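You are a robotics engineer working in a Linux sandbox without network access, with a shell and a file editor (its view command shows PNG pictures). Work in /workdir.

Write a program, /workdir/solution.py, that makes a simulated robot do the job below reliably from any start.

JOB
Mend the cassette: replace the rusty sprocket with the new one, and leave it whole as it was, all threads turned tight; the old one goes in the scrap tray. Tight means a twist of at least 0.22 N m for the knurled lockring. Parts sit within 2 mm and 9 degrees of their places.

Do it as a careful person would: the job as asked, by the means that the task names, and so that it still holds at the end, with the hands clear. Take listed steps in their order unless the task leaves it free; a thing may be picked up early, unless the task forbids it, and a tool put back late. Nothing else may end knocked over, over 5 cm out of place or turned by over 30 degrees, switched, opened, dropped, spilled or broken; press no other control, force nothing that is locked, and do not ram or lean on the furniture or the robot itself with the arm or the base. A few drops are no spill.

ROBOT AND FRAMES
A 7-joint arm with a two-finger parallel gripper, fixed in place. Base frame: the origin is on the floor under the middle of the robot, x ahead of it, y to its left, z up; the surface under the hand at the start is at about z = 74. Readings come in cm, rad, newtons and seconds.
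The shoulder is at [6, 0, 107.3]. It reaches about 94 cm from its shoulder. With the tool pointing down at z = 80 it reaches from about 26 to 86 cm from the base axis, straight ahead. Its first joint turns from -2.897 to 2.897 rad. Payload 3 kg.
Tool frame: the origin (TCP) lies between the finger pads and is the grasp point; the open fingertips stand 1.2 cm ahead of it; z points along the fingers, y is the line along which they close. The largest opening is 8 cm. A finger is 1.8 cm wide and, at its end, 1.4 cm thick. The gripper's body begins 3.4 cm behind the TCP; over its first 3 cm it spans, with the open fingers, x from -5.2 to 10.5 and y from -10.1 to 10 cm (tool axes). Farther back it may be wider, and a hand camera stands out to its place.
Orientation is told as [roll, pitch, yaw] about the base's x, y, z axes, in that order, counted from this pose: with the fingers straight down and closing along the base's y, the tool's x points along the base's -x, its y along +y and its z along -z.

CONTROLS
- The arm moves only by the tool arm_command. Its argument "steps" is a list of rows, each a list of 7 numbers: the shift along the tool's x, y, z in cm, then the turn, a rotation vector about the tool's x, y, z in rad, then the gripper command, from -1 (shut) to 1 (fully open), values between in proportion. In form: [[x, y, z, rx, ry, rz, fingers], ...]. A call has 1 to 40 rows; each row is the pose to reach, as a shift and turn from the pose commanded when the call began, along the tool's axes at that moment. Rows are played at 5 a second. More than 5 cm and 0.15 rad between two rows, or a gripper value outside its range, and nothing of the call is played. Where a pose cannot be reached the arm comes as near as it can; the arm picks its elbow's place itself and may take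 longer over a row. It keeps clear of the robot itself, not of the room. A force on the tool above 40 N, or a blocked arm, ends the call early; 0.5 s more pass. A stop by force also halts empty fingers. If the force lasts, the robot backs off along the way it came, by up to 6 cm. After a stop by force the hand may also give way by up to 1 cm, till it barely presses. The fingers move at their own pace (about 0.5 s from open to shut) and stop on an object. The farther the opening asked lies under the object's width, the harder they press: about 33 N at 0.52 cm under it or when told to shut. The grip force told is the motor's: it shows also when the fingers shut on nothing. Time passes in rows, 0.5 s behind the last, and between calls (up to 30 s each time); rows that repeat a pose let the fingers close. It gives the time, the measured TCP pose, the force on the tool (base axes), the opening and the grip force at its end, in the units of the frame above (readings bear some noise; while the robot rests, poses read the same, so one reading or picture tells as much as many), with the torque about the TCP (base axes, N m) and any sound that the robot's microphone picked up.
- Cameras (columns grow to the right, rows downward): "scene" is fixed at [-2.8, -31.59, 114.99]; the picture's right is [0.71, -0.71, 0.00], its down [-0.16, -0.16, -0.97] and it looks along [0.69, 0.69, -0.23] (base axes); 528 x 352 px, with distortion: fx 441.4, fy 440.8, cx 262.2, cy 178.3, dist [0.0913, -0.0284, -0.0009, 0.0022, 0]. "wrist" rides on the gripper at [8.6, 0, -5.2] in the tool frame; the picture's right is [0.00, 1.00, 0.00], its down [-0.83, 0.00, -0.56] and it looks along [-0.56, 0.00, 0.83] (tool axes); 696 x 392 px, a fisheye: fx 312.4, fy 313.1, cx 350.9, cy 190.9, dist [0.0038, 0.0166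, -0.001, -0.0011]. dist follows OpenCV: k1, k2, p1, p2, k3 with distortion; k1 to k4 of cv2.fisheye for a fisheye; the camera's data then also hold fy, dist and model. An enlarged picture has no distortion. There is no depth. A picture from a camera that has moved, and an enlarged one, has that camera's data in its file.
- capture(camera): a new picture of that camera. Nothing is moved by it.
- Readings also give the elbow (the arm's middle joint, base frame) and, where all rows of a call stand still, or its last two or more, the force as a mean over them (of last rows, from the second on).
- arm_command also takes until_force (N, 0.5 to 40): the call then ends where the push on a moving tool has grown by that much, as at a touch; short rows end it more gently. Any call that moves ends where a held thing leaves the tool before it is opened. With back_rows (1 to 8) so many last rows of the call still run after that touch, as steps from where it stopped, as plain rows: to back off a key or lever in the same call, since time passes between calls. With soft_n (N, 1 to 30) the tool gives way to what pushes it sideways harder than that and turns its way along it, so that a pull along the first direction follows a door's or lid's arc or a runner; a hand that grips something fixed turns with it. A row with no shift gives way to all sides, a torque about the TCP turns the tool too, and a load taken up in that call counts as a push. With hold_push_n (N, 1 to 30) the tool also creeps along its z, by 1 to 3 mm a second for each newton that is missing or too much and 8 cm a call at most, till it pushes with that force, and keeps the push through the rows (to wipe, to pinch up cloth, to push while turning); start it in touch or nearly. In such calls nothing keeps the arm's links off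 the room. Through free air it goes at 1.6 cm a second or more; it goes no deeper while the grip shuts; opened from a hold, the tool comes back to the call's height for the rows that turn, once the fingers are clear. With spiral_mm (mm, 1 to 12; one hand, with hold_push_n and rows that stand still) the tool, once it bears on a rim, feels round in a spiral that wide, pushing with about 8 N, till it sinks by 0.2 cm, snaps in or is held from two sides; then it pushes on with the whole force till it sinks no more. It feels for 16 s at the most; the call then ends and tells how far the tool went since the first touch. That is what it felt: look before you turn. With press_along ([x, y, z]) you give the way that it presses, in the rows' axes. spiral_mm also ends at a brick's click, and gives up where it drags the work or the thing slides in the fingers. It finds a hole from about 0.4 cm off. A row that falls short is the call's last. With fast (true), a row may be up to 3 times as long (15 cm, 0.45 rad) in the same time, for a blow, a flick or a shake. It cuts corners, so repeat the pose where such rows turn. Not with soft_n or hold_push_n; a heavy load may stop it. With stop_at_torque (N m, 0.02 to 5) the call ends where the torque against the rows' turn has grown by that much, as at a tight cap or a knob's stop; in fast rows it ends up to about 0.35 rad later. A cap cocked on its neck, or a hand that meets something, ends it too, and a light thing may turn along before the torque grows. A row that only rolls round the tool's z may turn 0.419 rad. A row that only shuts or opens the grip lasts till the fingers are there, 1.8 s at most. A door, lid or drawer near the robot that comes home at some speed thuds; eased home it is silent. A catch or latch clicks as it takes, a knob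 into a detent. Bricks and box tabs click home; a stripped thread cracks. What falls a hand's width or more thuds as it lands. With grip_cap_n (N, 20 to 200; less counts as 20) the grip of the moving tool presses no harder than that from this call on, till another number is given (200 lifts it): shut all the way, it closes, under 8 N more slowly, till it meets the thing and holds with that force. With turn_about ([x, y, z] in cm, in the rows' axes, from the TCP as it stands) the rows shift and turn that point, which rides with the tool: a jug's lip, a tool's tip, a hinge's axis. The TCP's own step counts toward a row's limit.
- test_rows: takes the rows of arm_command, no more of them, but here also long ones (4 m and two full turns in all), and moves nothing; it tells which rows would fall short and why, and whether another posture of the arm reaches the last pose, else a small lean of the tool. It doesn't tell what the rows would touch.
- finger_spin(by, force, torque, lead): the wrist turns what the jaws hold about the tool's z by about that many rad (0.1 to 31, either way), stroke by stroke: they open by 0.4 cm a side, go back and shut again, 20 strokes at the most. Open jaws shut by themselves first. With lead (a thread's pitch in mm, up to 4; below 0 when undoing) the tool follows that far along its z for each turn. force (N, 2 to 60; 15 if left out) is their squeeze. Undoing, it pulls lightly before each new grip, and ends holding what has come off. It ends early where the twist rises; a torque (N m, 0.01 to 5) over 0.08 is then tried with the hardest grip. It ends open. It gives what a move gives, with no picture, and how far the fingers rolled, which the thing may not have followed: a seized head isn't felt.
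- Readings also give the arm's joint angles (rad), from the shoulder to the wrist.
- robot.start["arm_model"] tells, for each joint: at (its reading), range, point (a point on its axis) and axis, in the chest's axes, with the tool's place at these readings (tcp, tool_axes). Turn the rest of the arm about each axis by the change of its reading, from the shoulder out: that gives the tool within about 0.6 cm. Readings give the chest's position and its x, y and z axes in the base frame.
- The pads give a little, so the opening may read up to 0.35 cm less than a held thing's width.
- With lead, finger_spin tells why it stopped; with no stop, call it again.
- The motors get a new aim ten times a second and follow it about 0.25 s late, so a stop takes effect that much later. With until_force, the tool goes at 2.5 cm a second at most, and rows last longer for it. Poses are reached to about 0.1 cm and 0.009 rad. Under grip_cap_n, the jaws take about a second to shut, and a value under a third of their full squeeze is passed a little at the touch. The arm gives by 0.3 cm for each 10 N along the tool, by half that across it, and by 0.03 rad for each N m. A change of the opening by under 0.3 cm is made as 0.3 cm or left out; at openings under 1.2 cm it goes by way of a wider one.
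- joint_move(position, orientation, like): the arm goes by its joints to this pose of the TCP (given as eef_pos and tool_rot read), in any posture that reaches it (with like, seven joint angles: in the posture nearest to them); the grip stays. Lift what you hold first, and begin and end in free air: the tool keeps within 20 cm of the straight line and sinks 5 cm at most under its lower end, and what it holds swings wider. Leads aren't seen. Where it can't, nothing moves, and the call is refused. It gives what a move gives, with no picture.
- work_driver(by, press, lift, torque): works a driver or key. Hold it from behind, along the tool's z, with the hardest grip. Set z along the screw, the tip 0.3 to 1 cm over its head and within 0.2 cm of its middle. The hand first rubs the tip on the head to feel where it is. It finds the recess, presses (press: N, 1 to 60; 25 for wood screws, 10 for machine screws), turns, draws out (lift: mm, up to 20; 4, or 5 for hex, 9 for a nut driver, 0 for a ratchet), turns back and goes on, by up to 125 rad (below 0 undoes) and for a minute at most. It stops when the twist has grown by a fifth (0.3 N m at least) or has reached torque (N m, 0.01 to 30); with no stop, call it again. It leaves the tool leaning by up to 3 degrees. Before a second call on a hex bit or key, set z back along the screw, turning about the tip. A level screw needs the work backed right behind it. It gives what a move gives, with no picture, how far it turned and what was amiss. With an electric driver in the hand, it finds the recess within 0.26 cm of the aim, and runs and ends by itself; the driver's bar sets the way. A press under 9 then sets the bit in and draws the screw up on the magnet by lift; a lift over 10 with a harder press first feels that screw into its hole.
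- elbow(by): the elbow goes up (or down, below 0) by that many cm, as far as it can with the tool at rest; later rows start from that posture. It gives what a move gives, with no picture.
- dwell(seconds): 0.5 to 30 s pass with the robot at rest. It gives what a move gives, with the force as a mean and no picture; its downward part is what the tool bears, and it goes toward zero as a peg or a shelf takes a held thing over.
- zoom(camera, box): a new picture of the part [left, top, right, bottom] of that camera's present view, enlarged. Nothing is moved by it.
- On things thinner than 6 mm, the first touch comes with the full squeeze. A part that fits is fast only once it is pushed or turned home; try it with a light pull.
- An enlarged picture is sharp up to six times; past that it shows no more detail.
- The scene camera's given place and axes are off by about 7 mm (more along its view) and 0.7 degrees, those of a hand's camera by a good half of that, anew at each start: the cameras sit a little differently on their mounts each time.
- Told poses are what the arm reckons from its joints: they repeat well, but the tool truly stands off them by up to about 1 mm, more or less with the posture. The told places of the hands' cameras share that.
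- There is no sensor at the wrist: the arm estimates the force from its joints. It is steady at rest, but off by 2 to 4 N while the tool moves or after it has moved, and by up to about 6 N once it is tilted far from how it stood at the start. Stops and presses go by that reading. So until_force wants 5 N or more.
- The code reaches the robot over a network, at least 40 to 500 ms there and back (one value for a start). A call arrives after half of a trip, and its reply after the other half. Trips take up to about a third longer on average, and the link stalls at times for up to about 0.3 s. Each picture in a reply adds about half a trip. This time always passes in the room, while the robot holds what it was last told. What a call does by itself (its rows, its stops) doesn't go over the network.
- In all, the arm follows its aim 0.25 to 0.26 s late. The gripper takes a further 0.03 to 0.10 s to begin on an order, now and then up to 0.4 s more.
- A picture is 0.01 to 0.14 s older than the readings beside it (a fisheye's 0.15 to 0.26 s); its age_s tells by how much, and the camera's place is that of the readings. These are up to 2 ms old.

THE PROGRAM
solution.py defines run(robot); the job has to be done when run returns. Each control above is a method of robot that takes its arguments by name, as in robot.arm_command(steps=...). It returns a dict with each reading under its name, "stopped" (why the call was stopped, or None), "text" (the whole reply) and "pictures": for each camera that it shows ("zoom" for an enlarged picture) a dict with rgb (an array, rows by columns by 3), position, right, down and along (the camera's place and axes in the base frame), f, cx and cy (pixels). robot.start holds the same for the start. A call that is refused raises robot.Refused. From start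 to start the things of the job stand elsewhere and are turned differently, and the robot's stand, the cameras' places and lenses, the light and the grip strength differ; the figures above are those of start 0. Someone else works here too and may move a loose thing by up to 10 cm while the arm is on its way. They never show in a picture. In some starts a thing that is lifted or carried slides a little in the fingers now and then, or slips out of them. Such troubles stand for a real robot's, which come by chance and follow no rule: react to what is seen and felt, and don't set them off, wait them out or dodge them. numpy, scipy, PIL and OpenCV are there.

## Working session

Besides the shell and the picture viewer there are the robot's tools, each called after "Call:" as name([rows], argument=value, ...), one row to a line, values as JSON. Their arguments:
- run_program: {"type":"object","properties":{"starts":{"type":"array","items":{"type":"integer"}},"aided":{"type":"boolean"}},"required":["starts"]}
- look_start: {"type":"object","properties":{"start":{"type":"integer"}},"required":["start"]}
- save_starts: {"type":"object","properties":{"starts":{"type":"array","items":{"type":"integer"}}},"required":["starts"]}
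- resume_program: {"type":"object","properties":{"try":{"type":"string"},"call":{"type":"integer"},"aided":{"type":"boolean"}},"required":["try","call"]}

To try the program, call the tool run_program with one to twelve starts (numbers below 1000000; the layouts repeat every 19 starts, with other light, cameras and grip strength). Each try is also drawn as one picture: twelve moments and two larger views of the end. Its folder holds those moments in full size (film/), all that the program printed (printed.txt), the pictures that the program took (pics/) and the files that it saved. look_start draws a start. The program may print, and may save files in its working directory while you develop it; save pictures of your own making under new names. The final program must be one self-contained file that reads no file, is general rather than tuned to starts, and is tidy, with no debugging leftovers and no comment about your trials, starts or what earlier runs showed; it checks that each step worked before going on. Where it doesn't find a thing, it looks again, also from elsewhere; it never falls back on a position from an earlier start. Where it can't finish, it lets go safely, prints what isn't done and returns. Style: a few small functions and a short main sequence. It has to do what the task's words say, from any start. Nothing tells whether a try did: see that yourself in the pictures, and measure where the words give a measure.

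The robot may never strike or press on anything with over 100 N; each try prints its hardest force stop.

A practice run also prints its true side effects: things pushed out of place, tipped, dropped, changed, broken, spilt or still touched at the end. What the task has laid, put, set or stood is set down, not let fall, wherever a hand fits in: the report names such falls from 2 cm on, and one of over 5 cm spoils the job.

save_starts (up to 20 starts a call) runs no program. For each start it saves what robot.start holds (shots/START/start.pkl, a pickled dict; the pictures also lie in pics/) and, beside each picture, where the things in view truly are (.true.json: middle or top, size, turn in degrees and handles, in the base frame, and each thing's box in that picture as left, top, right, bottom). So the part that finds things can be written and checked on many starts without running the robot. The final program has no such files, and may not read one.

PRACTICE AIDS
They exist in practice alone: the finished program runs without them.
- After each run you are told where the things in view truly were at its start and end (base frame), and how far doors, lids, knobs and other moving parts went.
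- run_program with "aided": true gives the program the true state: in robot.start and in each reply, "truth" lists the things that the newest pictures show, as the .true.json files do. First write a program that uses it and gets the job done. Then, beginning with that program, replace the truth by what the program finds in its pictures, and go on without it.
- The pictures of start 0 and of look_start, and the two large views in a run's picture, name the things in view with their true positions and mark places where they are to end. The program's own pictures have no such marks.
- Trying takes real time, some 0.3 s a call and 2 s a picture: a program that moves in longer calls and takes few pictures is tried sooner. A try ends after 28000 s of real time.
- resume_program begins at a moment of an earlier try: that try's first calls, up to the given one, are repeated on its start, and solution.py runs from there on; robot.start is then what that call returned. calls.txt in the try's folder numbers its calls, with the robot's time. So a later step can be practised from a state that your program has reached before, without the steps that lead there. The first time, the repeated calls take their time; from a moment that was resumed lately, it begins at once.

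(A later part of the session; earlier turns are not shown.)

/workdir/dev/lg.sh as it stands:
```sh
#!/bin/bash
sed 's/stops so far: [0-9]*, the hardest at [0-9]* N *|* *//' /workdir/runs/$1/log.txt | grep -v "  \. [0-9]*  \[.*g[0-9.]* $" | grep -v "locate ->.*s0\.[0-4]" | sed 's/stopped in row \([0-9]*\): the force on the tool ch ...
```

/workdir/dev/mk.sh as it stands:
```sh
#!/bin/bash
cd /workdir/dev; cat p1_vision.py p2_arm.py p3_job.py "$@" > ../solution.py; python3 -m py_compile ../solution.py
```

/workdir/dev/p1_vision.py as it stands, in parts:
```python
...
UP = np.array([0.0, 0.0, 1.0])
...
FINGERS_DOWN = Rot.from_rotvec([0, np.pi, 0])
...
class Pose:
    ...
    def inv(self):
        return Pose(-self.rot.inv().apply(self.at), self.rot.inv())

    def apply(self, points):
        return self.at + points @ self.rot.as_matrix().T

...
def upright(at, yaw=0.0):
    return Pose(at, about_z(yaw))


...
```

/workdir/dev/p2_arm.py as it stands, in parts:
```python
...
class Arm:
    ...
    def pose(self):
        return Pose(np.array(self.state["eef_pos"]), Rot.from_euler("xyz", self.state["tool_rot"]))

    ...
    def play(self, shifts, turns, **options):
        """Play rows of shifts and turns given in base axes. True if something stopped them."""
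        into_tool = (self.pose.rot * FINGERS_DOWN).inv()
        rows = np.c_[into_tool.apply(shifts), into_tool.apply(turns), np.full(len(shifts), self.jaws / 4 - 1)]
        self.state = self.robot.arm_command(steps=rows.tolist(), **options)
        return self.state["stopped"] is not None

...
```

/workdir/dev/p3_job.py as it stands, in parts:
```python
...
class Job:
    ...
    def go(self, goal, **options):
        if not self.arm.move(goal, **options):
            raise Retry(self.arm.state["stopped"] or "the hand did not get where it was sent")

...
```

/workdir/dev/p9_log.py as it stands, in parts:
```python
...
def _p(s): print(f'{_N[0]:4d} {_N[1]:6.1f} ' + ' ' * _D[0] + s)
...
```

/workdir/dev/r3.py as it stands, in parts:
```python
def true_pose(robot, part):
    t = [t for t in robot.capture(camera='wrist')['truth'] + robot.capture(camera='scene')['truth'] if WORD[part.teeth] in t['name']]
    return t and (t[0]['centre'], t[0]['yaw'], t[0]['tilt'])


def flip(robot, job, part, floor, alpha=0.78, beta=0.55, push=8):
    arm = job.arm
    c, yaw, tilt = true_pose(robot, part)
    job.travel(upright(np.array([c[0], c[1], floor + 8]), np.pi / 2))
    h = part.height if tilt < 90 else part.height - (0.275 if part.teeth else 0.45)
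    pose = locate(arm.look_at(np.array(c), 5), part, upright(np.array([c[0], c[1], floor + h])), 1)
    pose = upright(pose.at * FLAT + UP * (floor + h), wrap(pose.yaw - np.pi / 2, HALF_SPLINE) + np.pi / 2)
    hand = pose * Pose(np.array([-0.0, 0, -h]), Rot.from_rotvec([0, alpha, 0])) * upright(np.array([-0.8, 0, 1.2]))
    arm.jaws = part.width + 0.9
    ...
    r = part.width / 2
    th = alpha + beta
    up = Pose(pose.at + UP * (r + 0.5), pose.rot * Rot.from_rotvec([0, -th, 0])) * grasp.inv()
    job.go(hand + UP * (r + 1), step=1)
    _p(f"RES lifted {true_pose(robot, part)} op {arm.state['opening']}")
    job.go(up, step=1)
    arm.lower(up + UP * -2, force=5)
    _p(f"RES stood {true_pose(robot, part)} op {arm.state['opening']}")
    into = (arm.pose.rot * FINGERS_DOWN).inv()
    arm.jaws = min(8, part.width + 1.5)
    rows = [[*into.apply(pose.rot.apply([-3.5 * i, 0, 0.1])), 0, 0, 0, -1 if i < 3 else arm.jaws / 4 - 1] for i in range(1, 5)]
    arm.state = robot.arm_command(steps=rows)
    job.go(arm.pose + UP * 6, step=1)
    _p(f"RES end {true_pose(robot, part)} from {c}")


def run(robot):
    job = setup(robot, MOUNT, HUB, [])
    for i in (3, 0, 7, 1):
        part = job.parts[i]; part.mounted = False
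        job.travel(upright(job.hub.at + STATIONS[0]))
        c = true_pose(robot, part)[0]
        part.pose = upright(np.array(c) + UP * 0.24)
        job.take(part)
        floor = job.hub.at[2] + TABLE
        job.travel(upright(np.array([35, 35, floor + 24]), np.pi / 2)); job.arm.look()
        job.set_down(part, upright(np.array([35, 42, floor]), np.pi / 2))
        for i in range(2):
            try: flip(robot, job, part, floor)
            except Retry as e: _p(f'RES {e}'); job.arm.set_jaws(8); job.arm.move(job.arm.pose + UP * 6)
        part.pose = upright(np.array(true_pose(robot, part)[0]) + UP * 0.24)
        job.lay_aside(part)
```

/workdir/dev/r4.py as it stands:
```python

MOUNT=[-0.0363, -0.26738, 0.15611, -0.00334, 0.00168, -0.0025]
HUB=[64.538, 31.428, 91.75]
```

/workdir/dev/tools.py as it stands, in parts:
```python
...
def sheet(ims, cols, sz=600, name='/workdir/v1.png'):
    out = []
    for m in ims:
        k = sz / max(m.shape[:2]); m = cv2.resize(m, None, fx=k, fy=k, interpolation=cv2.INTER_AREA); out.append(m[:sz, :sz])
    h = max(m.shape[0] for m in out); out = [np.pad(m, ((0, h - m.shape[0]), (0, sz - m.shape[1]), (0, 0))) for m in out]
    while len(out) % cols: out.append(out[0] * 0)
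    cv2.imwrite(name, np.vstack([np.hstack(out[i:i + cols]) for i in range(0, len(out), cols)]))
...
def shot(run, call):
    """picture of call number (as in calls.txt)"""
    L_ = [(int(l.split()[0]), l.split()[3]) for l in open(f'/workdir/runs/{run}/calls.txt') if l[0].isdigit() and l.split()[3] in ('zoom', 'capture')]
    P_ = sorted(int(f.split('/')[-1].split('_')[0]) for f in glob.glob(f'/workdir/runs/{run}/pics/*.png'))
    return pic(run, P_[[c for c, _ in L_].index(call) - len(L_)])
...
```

View /workdir/v1.png

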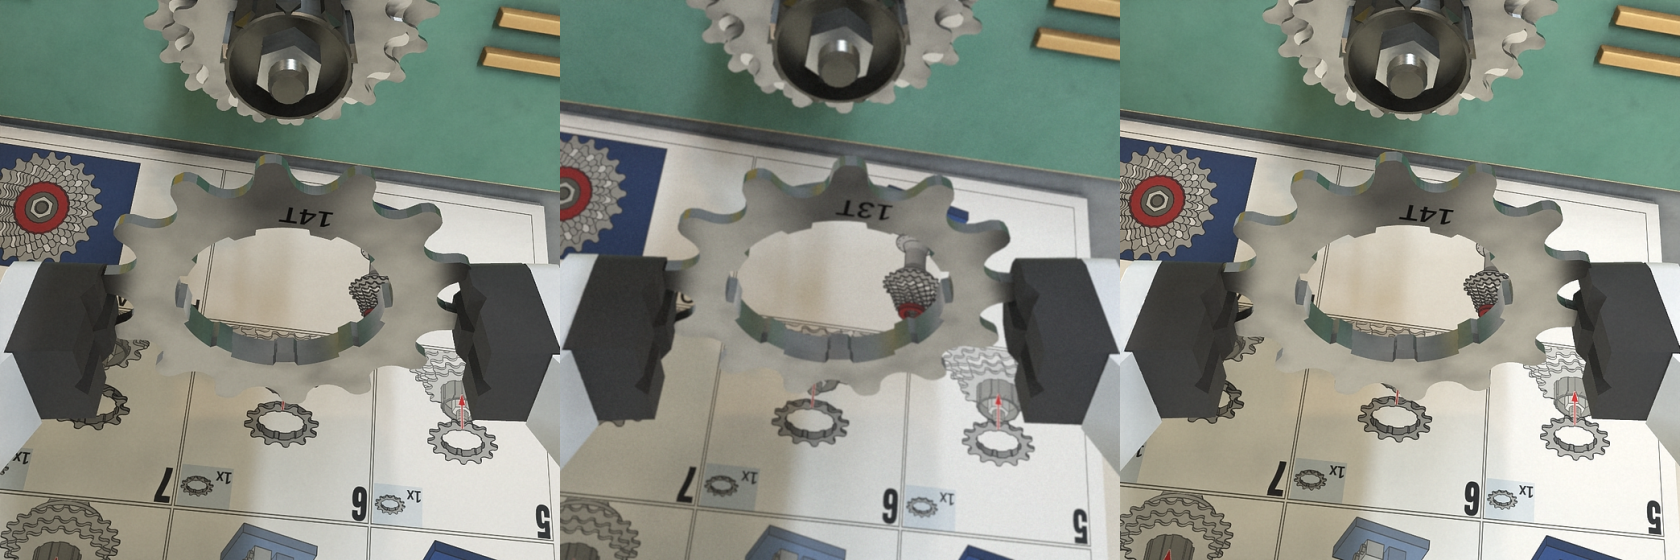

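```bash
cd /workdir/dev; python3 - <<'E'
s=open('r3.py').read()
s=s.replace("arm.state = robot.arm_command(steps=rows)","arm.state = robot.arm_command(steps=rows, fast=True)").replace("job.go(arm.pose + UP * 6, step=1)\n    _p(f\"RES end","job.go(upright(arm.pose.at + UP * 8, pose.yaw))\n    _p(f\"RES end").replace("[35, 42, floor]","[35, 50, floor]")
open('r3.py','w').write(s)
E
./mk.sh r2.py r4.py r3.py p9_log.py; python3 - <<'E'
from tools import *
cs=[int(l.split()[0]) for l in open('/workdir/runs/024_start5/calls.txt') if l[0].isdigit() and l.split()[3] in('zoom','capture') and int(l.split()[0])>100]; print(cs)
sheet([shot('024_start5',c)['rgb'][...,::-1] for c in (cs[0],112,122)],3,560)
E
```

```text
[103, 109, 110, 112, 117, 118, 121, 122, 125, 126, 127, 128, 132, 137, 138, 141, 142, 145, 146, 147, 148]
```

View /workdir/v1.png

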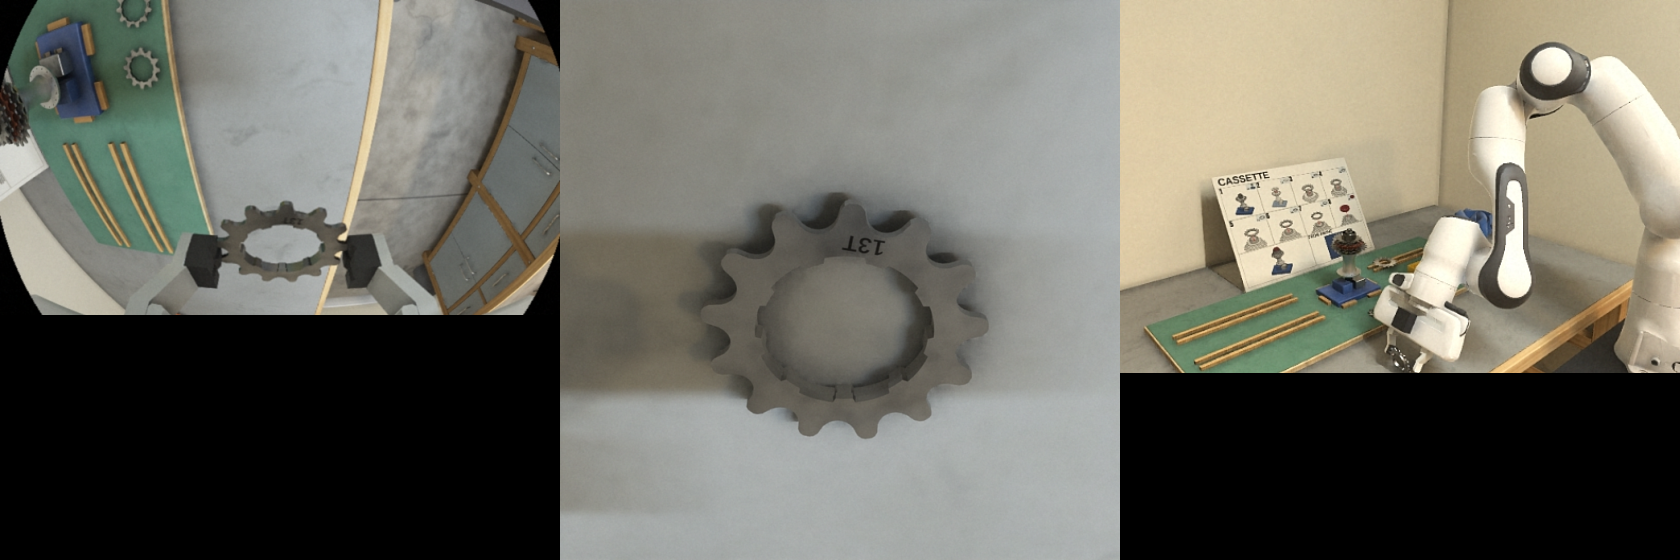

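Call:
resume_program(try="018_start5", call=88, aided=true)

```text
start 5: the program ran to its end; ended at 494 s after 120 calls; force stops 0; side effects: none; picture: runs/025_start5/film.png
truly, at the start (base frame, cm): new sprocket middle [70.6, 14.4, 76.4], turned -90.0 degrees; fifteen tooth sprocket middle [64.6, 31.4, 88.9], turned -90.0 degrees; fourteen tooth sprocket middle [64.6, 31.4, 89.4], turned -90.0 degrees; thirteen tooth sprocket middle [64.6, 31.4, 89.8], turned -90.0 degrees; twelve tooth sprocket middle [64.6, 31.4, 90.3], turned -90.0 degrees; eleven tooth sprocket middle [64.6, 31.4, 90.8], turned -90.0 degrees; knurled lockring middle [64.6, 31.4, 91.2], turned -90.0 degrees; rusty sprocket middle [64.6, 31.4, 88.4], turned -90.0 degrees; scrap tray top [57.6, 7.4, 75.8], turned 90.0 degrees; scrap tray middle [57.6, 7.4, 76.8], turned -90.0 degrees
truly, at the end (base frame, cm): 
CRASH       ~~~~^^^^^^^^^^^^^
  File "solution.py", line 904, in run
    try: flip(robot, job, part, floor)
         ~~~~^^^^^^^^^^^^^^^^^^^^^^^^^
  File "solution.py", line 863, in flip
    c, yaw, tilt = true_pose(robot, part)
    ^^^^^^^^^^^^
ValueError: not enough values to unpack (expected 3, got 0)

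Traceback (most recent call last):
  File "solution.py", line 961, in run
    try: _run(_Rob(robot))
         ~~~~^^^^^^^^^^^^^
  File "solution.py", line 904, in run
    try: flip(robot, job, part, floor)
         ~~~~^^^^^^^^^^^^^^^^^^^^^^^^^
  File "solution.py", line 863, in flip
    c, yaw, tilt = true_pose(robot, part)
    ^^^^^^^^^^^^
ValueError: not enough values to unpack (expected 3, got 0)
 [120, 492.3]
```

```bash
cd /workdir/dev; ./lg.sh 025_start5 170 | grep "RES\|locate\|!!\|reach\|Error\|fast" | head -70
```

```text
   9  281.6  locate -> <[52.11, 40.26, 75.87] y-100.8 t0.0 s0.98>
  28  319.1 locate -> <[34.89, 50.0, 74.47] y-9.7 t1.6 s0.68>
  30  326.4 RES touch at 0.08
  34  329.4 RES lifted ([34.9, 50.0, 78.0], -10.0, 1) op 5.33
  38  336.6 RES stood ([34.8, 50.3, 76.7], -1.0, 76) op 5.33
  39  339.0    . 4 {'fast': True} [34.82, 35.11, 77.35] [-0.002, -0.545, 1.58] F[-0.6, -0.4, -1.6] Tz0.05 op7.02 g0.1 
  42  340.6 RES end ([34.8, 46.0, 74.2], -9.0, 0) from [34.9, 50.0, 74.2]
  48  351.9 locate -> <[34.79, 45.95, 74.47] y-9.3 t1.6 s0.67>
  50  359.0 RES touch at 0.07
  54  362.4 RES lifted ([34.8, 46.0, 78.0], -9.0, 0) op 5.29
  58  369.4 RES stood ([34.8, 46.2, 76.7], -2.0, 76) op 5.29
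  59  371.8    . 4 {'fast': True} [35.04, 31.04, 77.32] [0.0, -0.551, 1.581] F[-0.1, -1.7, -1.4] Tz0.11 op6.98 g0.1 
  62  373.6 RES end ([35.0, 41.9, 74.2], -13.0, 0) from [34.8, 46.0, 74.2]
  68  386.2   locate -> <[35.03, 41.91, 74.46] y-12.7 t0.1 s0.81>
  89  436.2  locate -> <[51.26, 18.04, 76.58] y0.0 t0.5 s0.83>
 104  470.1 locate -> <[35.04, 49.95, 75.24] y-0.0 t1.3 s0.81>
 106  476.8 RES touch at 0.08
 110  479.8 RES lifted ([35.0, 50.0, 77.5], -178.0, 0) op 3.85
 114  488.1 RES stood ([34.9, 50.6, 76.0], -172.0, 76) op 3.85
 115  490.8    . 4 {'fast': True} [37.45, 35.87, 76.52] [-0.004, -0.548, 1.747] F[0.6, -0.8, -1.0] Tz0.25 op5.54 g0.1 
 118  492.3 RES end [] from [35.1, 50.0, 74.6]
ValueError: not enough values to unpack (expected 3, got 0)
```

```bash
cd /workdir/dev; python3 - <<'E'
s=open('r3.py').read()
a=s.index("    into = (arm.pose.rot"); b=s.index("    job.go(upright(arm.pose.at + UP * 8")
s=s[:a]+'''    down = (arm.pose.rot * FINGERS_DOWN).inv().apply(-UP)
    t = np.linspace(0, 1, 11)[1:, None]
    for push in (8, 14, 20, 26):
        arm.play(t * pose.rot.apply([-0.7 * r, 0, 0]), 0 * t * UP, hold_push_n=push, press_along=down.tolist(), grip_cap_n=20)
        tp = true_pose(robot, part)
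        _p(f"RES dragged {push} {tp} op {arm.state['opening']} g {arm.state['gripper_force']} F {arm.state['wrist_force']} z {arm.pose.at[2]}")
        if tp[2] > 100: break
    arm.jaws = part.width + 0.9
    arm.play(np.zeros((2, 3)), np.zeros((2, 3)), grip_cap_n=200)
'''+s[b:]
s=s.replace("alpha=0.78, beta=0.55","alpha=0.82, beta=0.57").replace("[35, 50, floor]","[37, 42, floor]").replace("(3, 0, 7, 1)","(3, 1, 7, 0)")
open('r3.py','w').write(s)
E
./mk.sh r2.py r4.py r3.py p9_log.py
```

```text
(no output)
```

Call:
resume_program(try="018_start5", call=88, aided=true)

```text
start 5: the program ran to its end; ended at 852 s after 322 calls; force stops 1, the hardest at 41 N; side effects: none; picture: runs/026_start5/film.png
truly, at the start (base frame, cm): new sprocket middle [70.6, 14.4, 76.4], turned -90.0 degrees; fifteen tooth sprocket middle [64.6, 31.4, 88.9], turned -90.0 degrees; fourteen tooth sprocket middle [64.6, 31.4, 89.4], turned -90.0 degrees; thirteen tooth sprocket middle [64.6, 31.4, 89.8], turned -90.0 degrees; twelve tooth sprocket middle [64.6, 31.4, 90.3], turned -90.0 degrees; eleven tooth sprocket middle [64.6, 31.4, 90.8], turned -90.0 degrees; knurled lockring middle [64.6, 31.4, 91.2], turned -90.0 degrees; rusty sprocket middle [64.6, 31.4, 88.4], turned -90.0 degrees; scrap tray top [57.6, 7.4, 75.8], turned 90.0 degrees; scrap tray middle [57.6, 7.4, 76.8], turned -90.0 degrees
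truly, at the end (base frame, cm): 
CRASH       ~~~~^^^^^^^^^^^^^
  File "solution.py", line 909, in run
    try: flip(robot, job, part, floor)
         ~~~~^^^^^^^^^^^^^^^^^^^^^^^^^
  File "solution.py", line 863, in flip
    c, yaw, tilt = true_pose(robot, part)
    ^^^^^^^^^^^^
ValueError: not enough values to unpack (expected 3, got 0)

Traceback (most recent call last):
  File "solution.py", line 966, in run
    try: _run(_Rob(robot))
         ~~~~^^^^^^^^^^^^^
  File "solution.py", line 909, in run
    try: flip(robot, job, part, floor)
         ~~~~^^^^^^^^^^^^^^^^^^^^^^^^^
  File "solution.py", line 863, in flip
    c, yaw, tilt = true_pose(robot, part)
    ^^^^^^^^^^^^
ValueError: not enough values to unpack (expected 3, got 0)
 [322, 850.0]
```

```bash
cd /workdir/dev; ./lg.sh 026_start5 170 | grep "RES\|locate\|!!\|reach\|Error\|fast" | head -80
```

```text
   9  281.6  locate -> <[52.11, 40.27, 75.88] y-100.8 t0.0 s0.98>
  24  315.3 locate -> <[36.91, 42.01, 74.44] y-9.9 t1.6 s0.68>
  26  322.4 RES touch at 0.08
  30  325.4 RES lifted ([36.8, 42.1, 78.0], -10.0, 1) op 5.33
  34  332.7 RES stood ([36.9, 42.2, 76.7], -1.0, 79) op 5.33
  37  336.2 RES dragged 8 ([36.9, 40.5, 76.6], 6.0, 115) op 5.33 g 20.0 F [1.3, -1.2, 2.5] z 76.72
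  41  340.0 RES end ([36.9, 39.3, 74.2], 13.0, 180) from [37.0, 42.1, 74.2]
  45  343.9 locate -> <[36.85, 39.29, 74.17] y12.6 t0.2 s0.83>
  47  350.8 RES touch at 0.07
  51  353.7 RES lifted ([36.8, 39.3, 78.0], 13.0, 180) op 5.29
  55  360.1 RES stood ([36.9, 39.4, 76.7], 5.0, 101) op 5.29
  58  363.6 RES dragged 8 ([37.3, 37.3, 75.8], 29.0, 43) op 5.33 g 20.1 F [-1.5, -0.8, 0.8] z 76.83
  61  365.2 RES dragged 14 ([37.2, 37.7, 74.2], 7.0, 0) op 2.09 g 0.0 F [0.1, -1.6, -1.2] z 76.71
  64  368.7 RES dragged 20 ([37.3, 36.3, 74.3], 7.0, 2) op 0.0 g 33.2 F [-0.8, 3.6, 19.6] z 75.96
  67  372.2 RES dragged 26 ([37.5, 35.5, 75.1], 6.0, 24) op 0.0 g 33.4 F [0.5, 6.2, 23.9] z 75.52
  71  377.2 RES end ([37.7, 35.9, 74.2], 15.0, 0) from [36.9, 39.3, 74.2]
  77  390.0   locate -> <[37.65, 35.89, 74.46] y14.8 t0.1 s0.70>
 100  442.4  locate -> <[51.74, 25.0, 75.85] y-100.1 t0.1 s0.90>
 115  475.3 locate -> <[36.99, 41.98, 74.46] y-10.0 t0.2 s0.77>
 117  482.4 RES touch at 0.09
 121  485.9 RES lifted ([37.0, 41.9, 77.6], -10.0, 0) op 4.5
 125  492.4 RES stood ([37.1, 42.2, 76.3], -2.0, 80) op 4.5
 128  496.1 RES dragged 8 ([37.1, 40.8, 76.2], 5.0, 116) op 4.57 g 20.5 F [0.8, -1.9, 4.3] z 76.55
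 132  500.5 RES end ([37.1, 39.2, 74.2], 12.0, 180) from [37.0, 42.0, 74.2]
 136  504.1 locate -> <[37.09, 39.16, 74.18] y11.6 t0.2 s0.59>
 138  511.0 RES touch at 0.07
 142  514.4 RES lifted ([37.1, 39.1, 77.6], 12.0, 180) op 4.5
 146  520.9 RES stood ([37.1, 39.2, 76.4], 4.0, 100) op 4.5
 149  524.7 RES dragged 8 ([37.2, 37.6, 75.9], -5.0, 55) op 3.82 g 17.3 F [0.1, -1.3, -0.9] z 76.21
 152  527.5 RES dragged 14 ([36.7, 38.7, 74.9], -22.0, 21) op 2.09 g 0.2 F [0.4, -0.8, -0.4] z 75.51
 155  531.1 RES dragged 20 ([36.9, 38.9, 74.2], -17.0, 0) op 0.0 g 16.3 F [-0.6, 16.0, 21.3] z 75.54
 158  534.3 RES dragged 26 ([36.9, 38.9, 74.2], -17.0, 0) op 0.0 g 16.4 F [-0.6, -1.3, 0.7] z 75.52
 162  538.4 RES end ([36.9, 38.9, 74.2], -17.0, 0) from [37.1, 39.2, 74.2]
 168  551.0   locate -> <[36.93, 38.87, 74.46] y-16.9 t0.1 s0.77>
 189  602.8  locate -> <[70.56, 14.43, 76.72] y-90.0 t0.1 s0.99>
 189  602.8  locate -> <[70.58, 14.43, 76.77] y-90.0 t1.1 s0.65>
 208  647.7 locate -> <[37.02, 42.04, 74.5] y4.9 t1.2 s0.70>
 210  654.9 RES touch at 0.09
 214  658.0 RES lifted ([37.0, 41.9, 78.6], 47.0, 1) op 6.52
 218  664.7 RES stood ([37.1, 42.2, 77.3], 7.0, 79) op 6.52
 221  668.3 RES dragged 8 ([36.9, 40.1, 77.1], -35.0, 116) op 6.55 g 19.5 F [-0.4, -1.3, 3.6] z 77.54
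 225  672.6 RES end ([36.6, 38.8, 74.2], -61.0, 180) from [37.1, 42.1, 74.2]
 231  683.5 locate -> <[36.54, 38.82, 74.19] y6.1 t0.2 s0.75>
 233  690.6 RES touch at 0.11
 237  694.5 RES lifted ([36.4, 38.5, 78.6], -57.0, 180) op 6.48
 241  700.7 RES stood ([36.5, 38.7, 77.3], -18.0, 101) op 6.48
 244  704.2 RES dragged 8 ([36.3, 36.6, 77.0], 27.0, 63) op 6.52 g 19.9 F [-0.8, -0.8, 2.4] z 77.72
 247  707.8 RES dragged 14 ([36.2, 34.8, 75.0], 46.0, 17) op 6.52 g 19.4 F [0.6, 4.4, 14.0] z 75.52
 250  711.3 RES dragged 20 ([36.0, 32.5, 75.0], 46.0, 17) op 6.52 g 19.3 F [0.5, 4.8, 16.2] z 75.51
 253  714.9 RES dragged 26 ([35.9, 30.4, 75.0], 47.0, 17) op 6.52 g 19.3 F [-0.7, 9.8, 24.8] z 75.51
 257  720.0 RES end ([35.9, 30.2, 74.2], 47.0, 0) from [36.6, 38.8, 74.2]
 263  733.1   locate -> <[35.84, 30.14, 74.48] y47.5 t1.0 s0.73>
 263  733.1   locate -> <[35.84, 30.14, 74.58] y47.5 t0.5 s0.59>
 286  789.4  locate -> <[51.26, 18.03, 76.58] y0.0 t0.5 s0.83>
 303  824.5 locate -> <[37.0, 41.97, 75.24] y-0.0 t0.9 s0.83>
 305  831.2 RES touch at 0.10
 309  834.1 RES lifted ([36.9, 42.0, 77.6], -178.0, 0) op 3.85
 313  841.9 RES stood ([36.9, 42.5, 76.0], -171.0, 80) op 3.85
 316  845.5 RES dragged 8 ([37.1, 41.4, 76.0], -167.0, 105) op 3.89 g 19.0 F [-1.0, 2.8, 5.1] z 76.19
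 320  850.0 RES end [] from [37.0, 42.0, 74.6]
ValueError: not enough values to unpack (expected 3, got 0)
```

```bash
cd /workdir/dev; python3 - <<'E'
from tools import *
R='026_start5'
cs=[int(l.split()[0]) for l in open(f'/workdir/runs/{R}/calls.txt') if l[0].isdigit() and l.split()[3] in('zoom','capture')]
sheet([shot(R,c)['rgb'][...,::-1] for c in (cs[-4],cs[-2],cs[-1],88+45,88+136,88+231)],3,520)
E
```

```text
(no output)
```

View /workdir/v1.png

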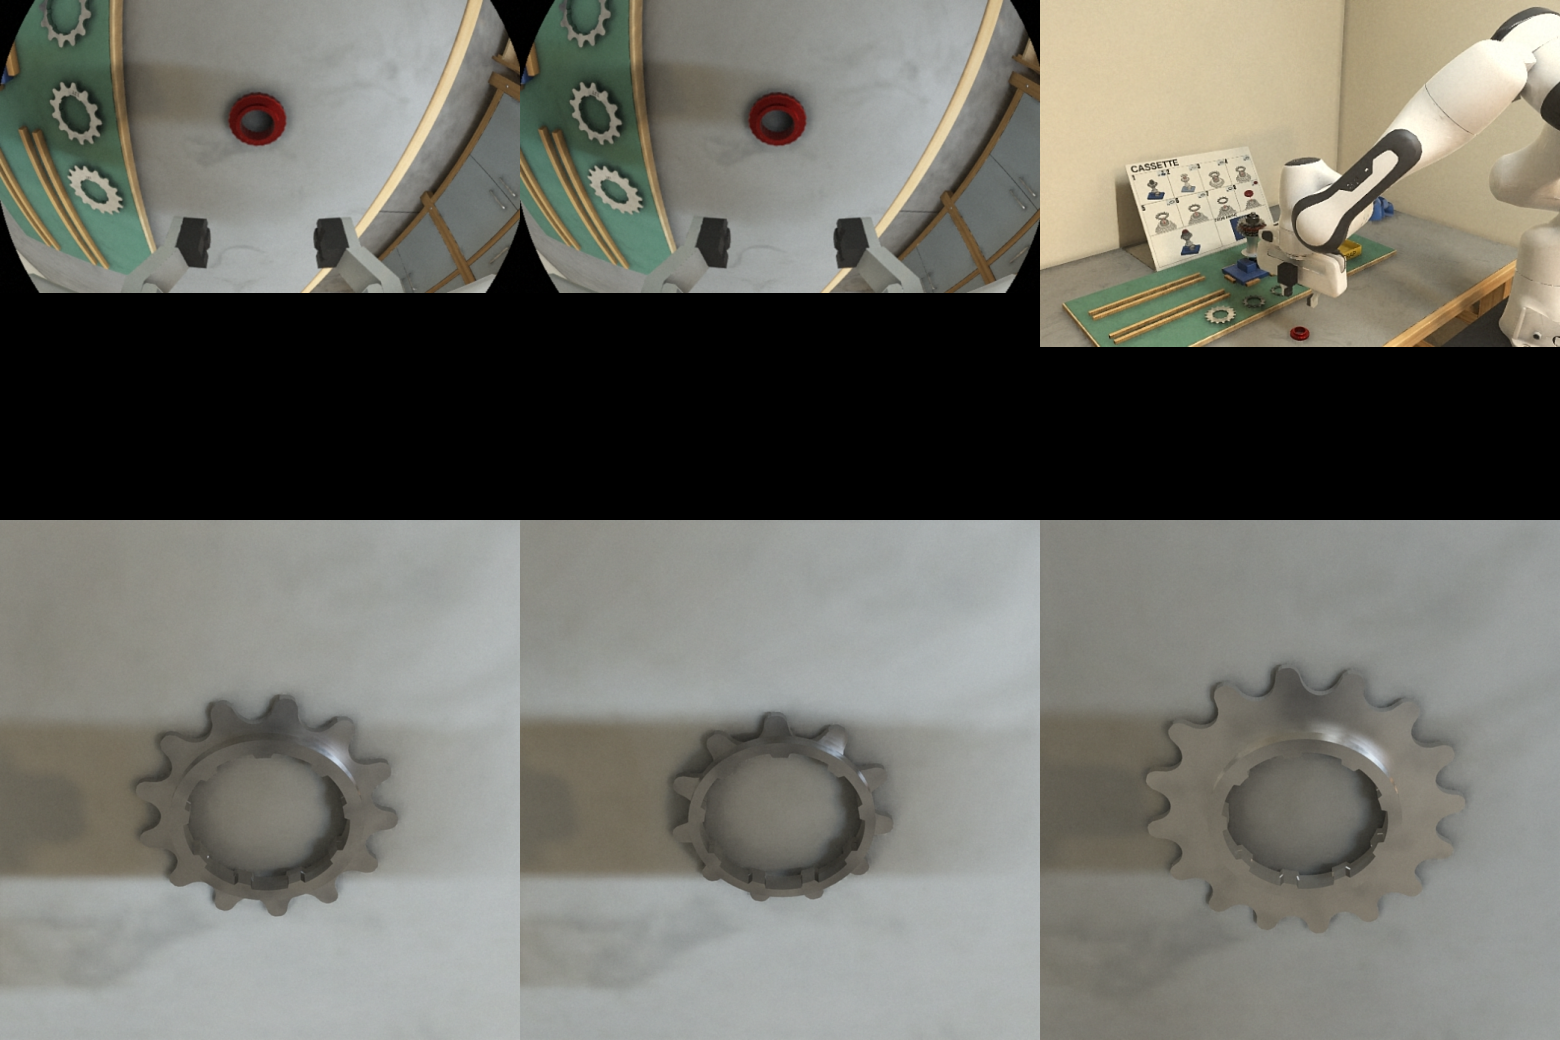

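```bash
cd /workdir/dev; for r in 016_start21 016_start26 018_start1 018_start4 018_start5 018_start6; do echo $r $(grep "see_held ->" ../runs/$r/log.txt | sed 's/.*<\[//; s/\] y[-0-9.]* / /; s/ s0.*//; s/, /,/g' | awk 'NR%2==1' | tr '\n' '|'); done; grep -h "left the tool" ../runs/0*/log.txt | grep "  \. " | cut -c1-150
```

```text
016_start21 0.03,0.01,-0.74 t0.5|-0.03,-0.01,-0.77 t0.5|-0.04,0.0,-0.84 t0.4|0.02,0.01,-0.81 t0.3|-0.01,0.02,-0.81 t0.3|0.01,0.03,-0.83 t0.5|0.0,0.03,-0.77 t0.8|0.03,0.02,-0.55 t0.9|
016_start26 0.04,-0.0,-0.83 t0.3|0.05,0.0,-0.83 t0.2|0.03,-0.01,-0.87 t0.6|0.04,0.01,-0.79 t0.1|0.04,0.03,-0.79 t0.3|0.07,-0.01,-0.81 t0.5|-0.07,0.01,-0.86 t0.7|0.03,-0.01,-0.59 t0.5|
018_start1 0.07,-0.02,-0.93 t0.9|0.11,-0.01,-0.85 t0.4|0.05,-0.02,-1.04 t2.5|0.08,-0.0,-0.75 t0.2|0.03,-0.02,-0.73 t0.2|-0.01,-0.01,-0.91 t0.5|0.02,-0.01,-0.86 t0.7|-0.05,-0.02,-0.66 t1.1|
018_start4 0.08,0.03,-0.86 t0.4|0.06,-0.01,-0.85 t0.4|-0.06,0.01,-0.82 t0.3|-0.06,0.01,-0.84 t0.2|0.07,0.03,-0.82 t0.1|0.1,0.01,-0.82 t0.6|-0.01,0.03,-0.82 t0.6|0.02,-0.02,-0.71 t0.5|
018_start5 -0.01,0.01,-0.84 t0.2|0.01,0.02,-0.83 t0.2|0.02,-0.02,-0.74 t0.6|0.05,-0.02,-0.81 t0.7|0.06,-0.01,-0.78 t0.3|-0.05,-0.02,-0.81 t0.4|0.04,-0.02,-0.86 t0.5|-0.03,0.01,-0.65 t0.8|
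018_start6 0.03,0.01,-0.8 t0.2|-0.02,0.0,-0.86 t0.2|-0.0,-0.01,-0.82 t0.2|0.03,-0.0,-0.87 t0.6|0.01,-0.0,-0.86 t0.6|0.06,0.01,-0.83 t0.5|-0.06,0.01,-0.85 t0.7|0.0,-0.01,-0.61 t1.1|
  91  223.9       . 6  [63.27, 31.41, 95.74] [-0.002, -0.007, 0.009] F[0.6, 0.8, 0.2] Tz0.23 op0.0 g23.9 heard: thud | stopped in row 4: the held thin
 162  400.1     . 7  [70.54, 14.47, 95.73] [-0.002, 0.0, 0.881] F[-3.2, 0.6, -0.2] Tz-0.14 op0.0 g24.1 heard: thud | stopped in row 7: the held thing 
 286  695.6     . 7  [59.07, 18.62, 92.37] [0.01, 0.002, 0.525] F[-0.7, -0.3, -0.8] Tz0.01 op0.0 g23.7 heard: thud | stops so far: 1, the hardest at 4
 133  360.6     . 17 {'until_force': 25} [64.44, 31.37, 90.91] [0.005, 0.002, 0.183] F[-1.1, -0.1, 0.8] Tz0.0 op3.49 g36.7 stopped in row 7: the held 
   5  236.2    . 2  [69.49, 21.88, 91.43] [0.0, -0.002, 0.187] F[-0.4, 0.0, -1.3] Tz-0.04 op4.32 g40.8 stopped in row 2: the held thing left the tool
  59  365.2    . 10 {'hold_push_n': 14, 'press_along': [0.5396320487339693, 0.0016838008277900718, 0.8418992913608797], 'grip_cap_n': 20} [37.05, 36.2
 147  524.7    . 10 {'hold_push_n': 8, 'press_along': [0.5387898780831221, 0.0016848792490878894, 0.8424385012908011], 'grip_cap_n': 20} [37.24, 36.32
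 150  527.5    . 10 {'hold_push_n': 14, 'press_along': [0.5387898780831221, 0.0016848792490878894, 0.8424385012908011], 'grip_cap_n': 20} [37.26, 35.6
```

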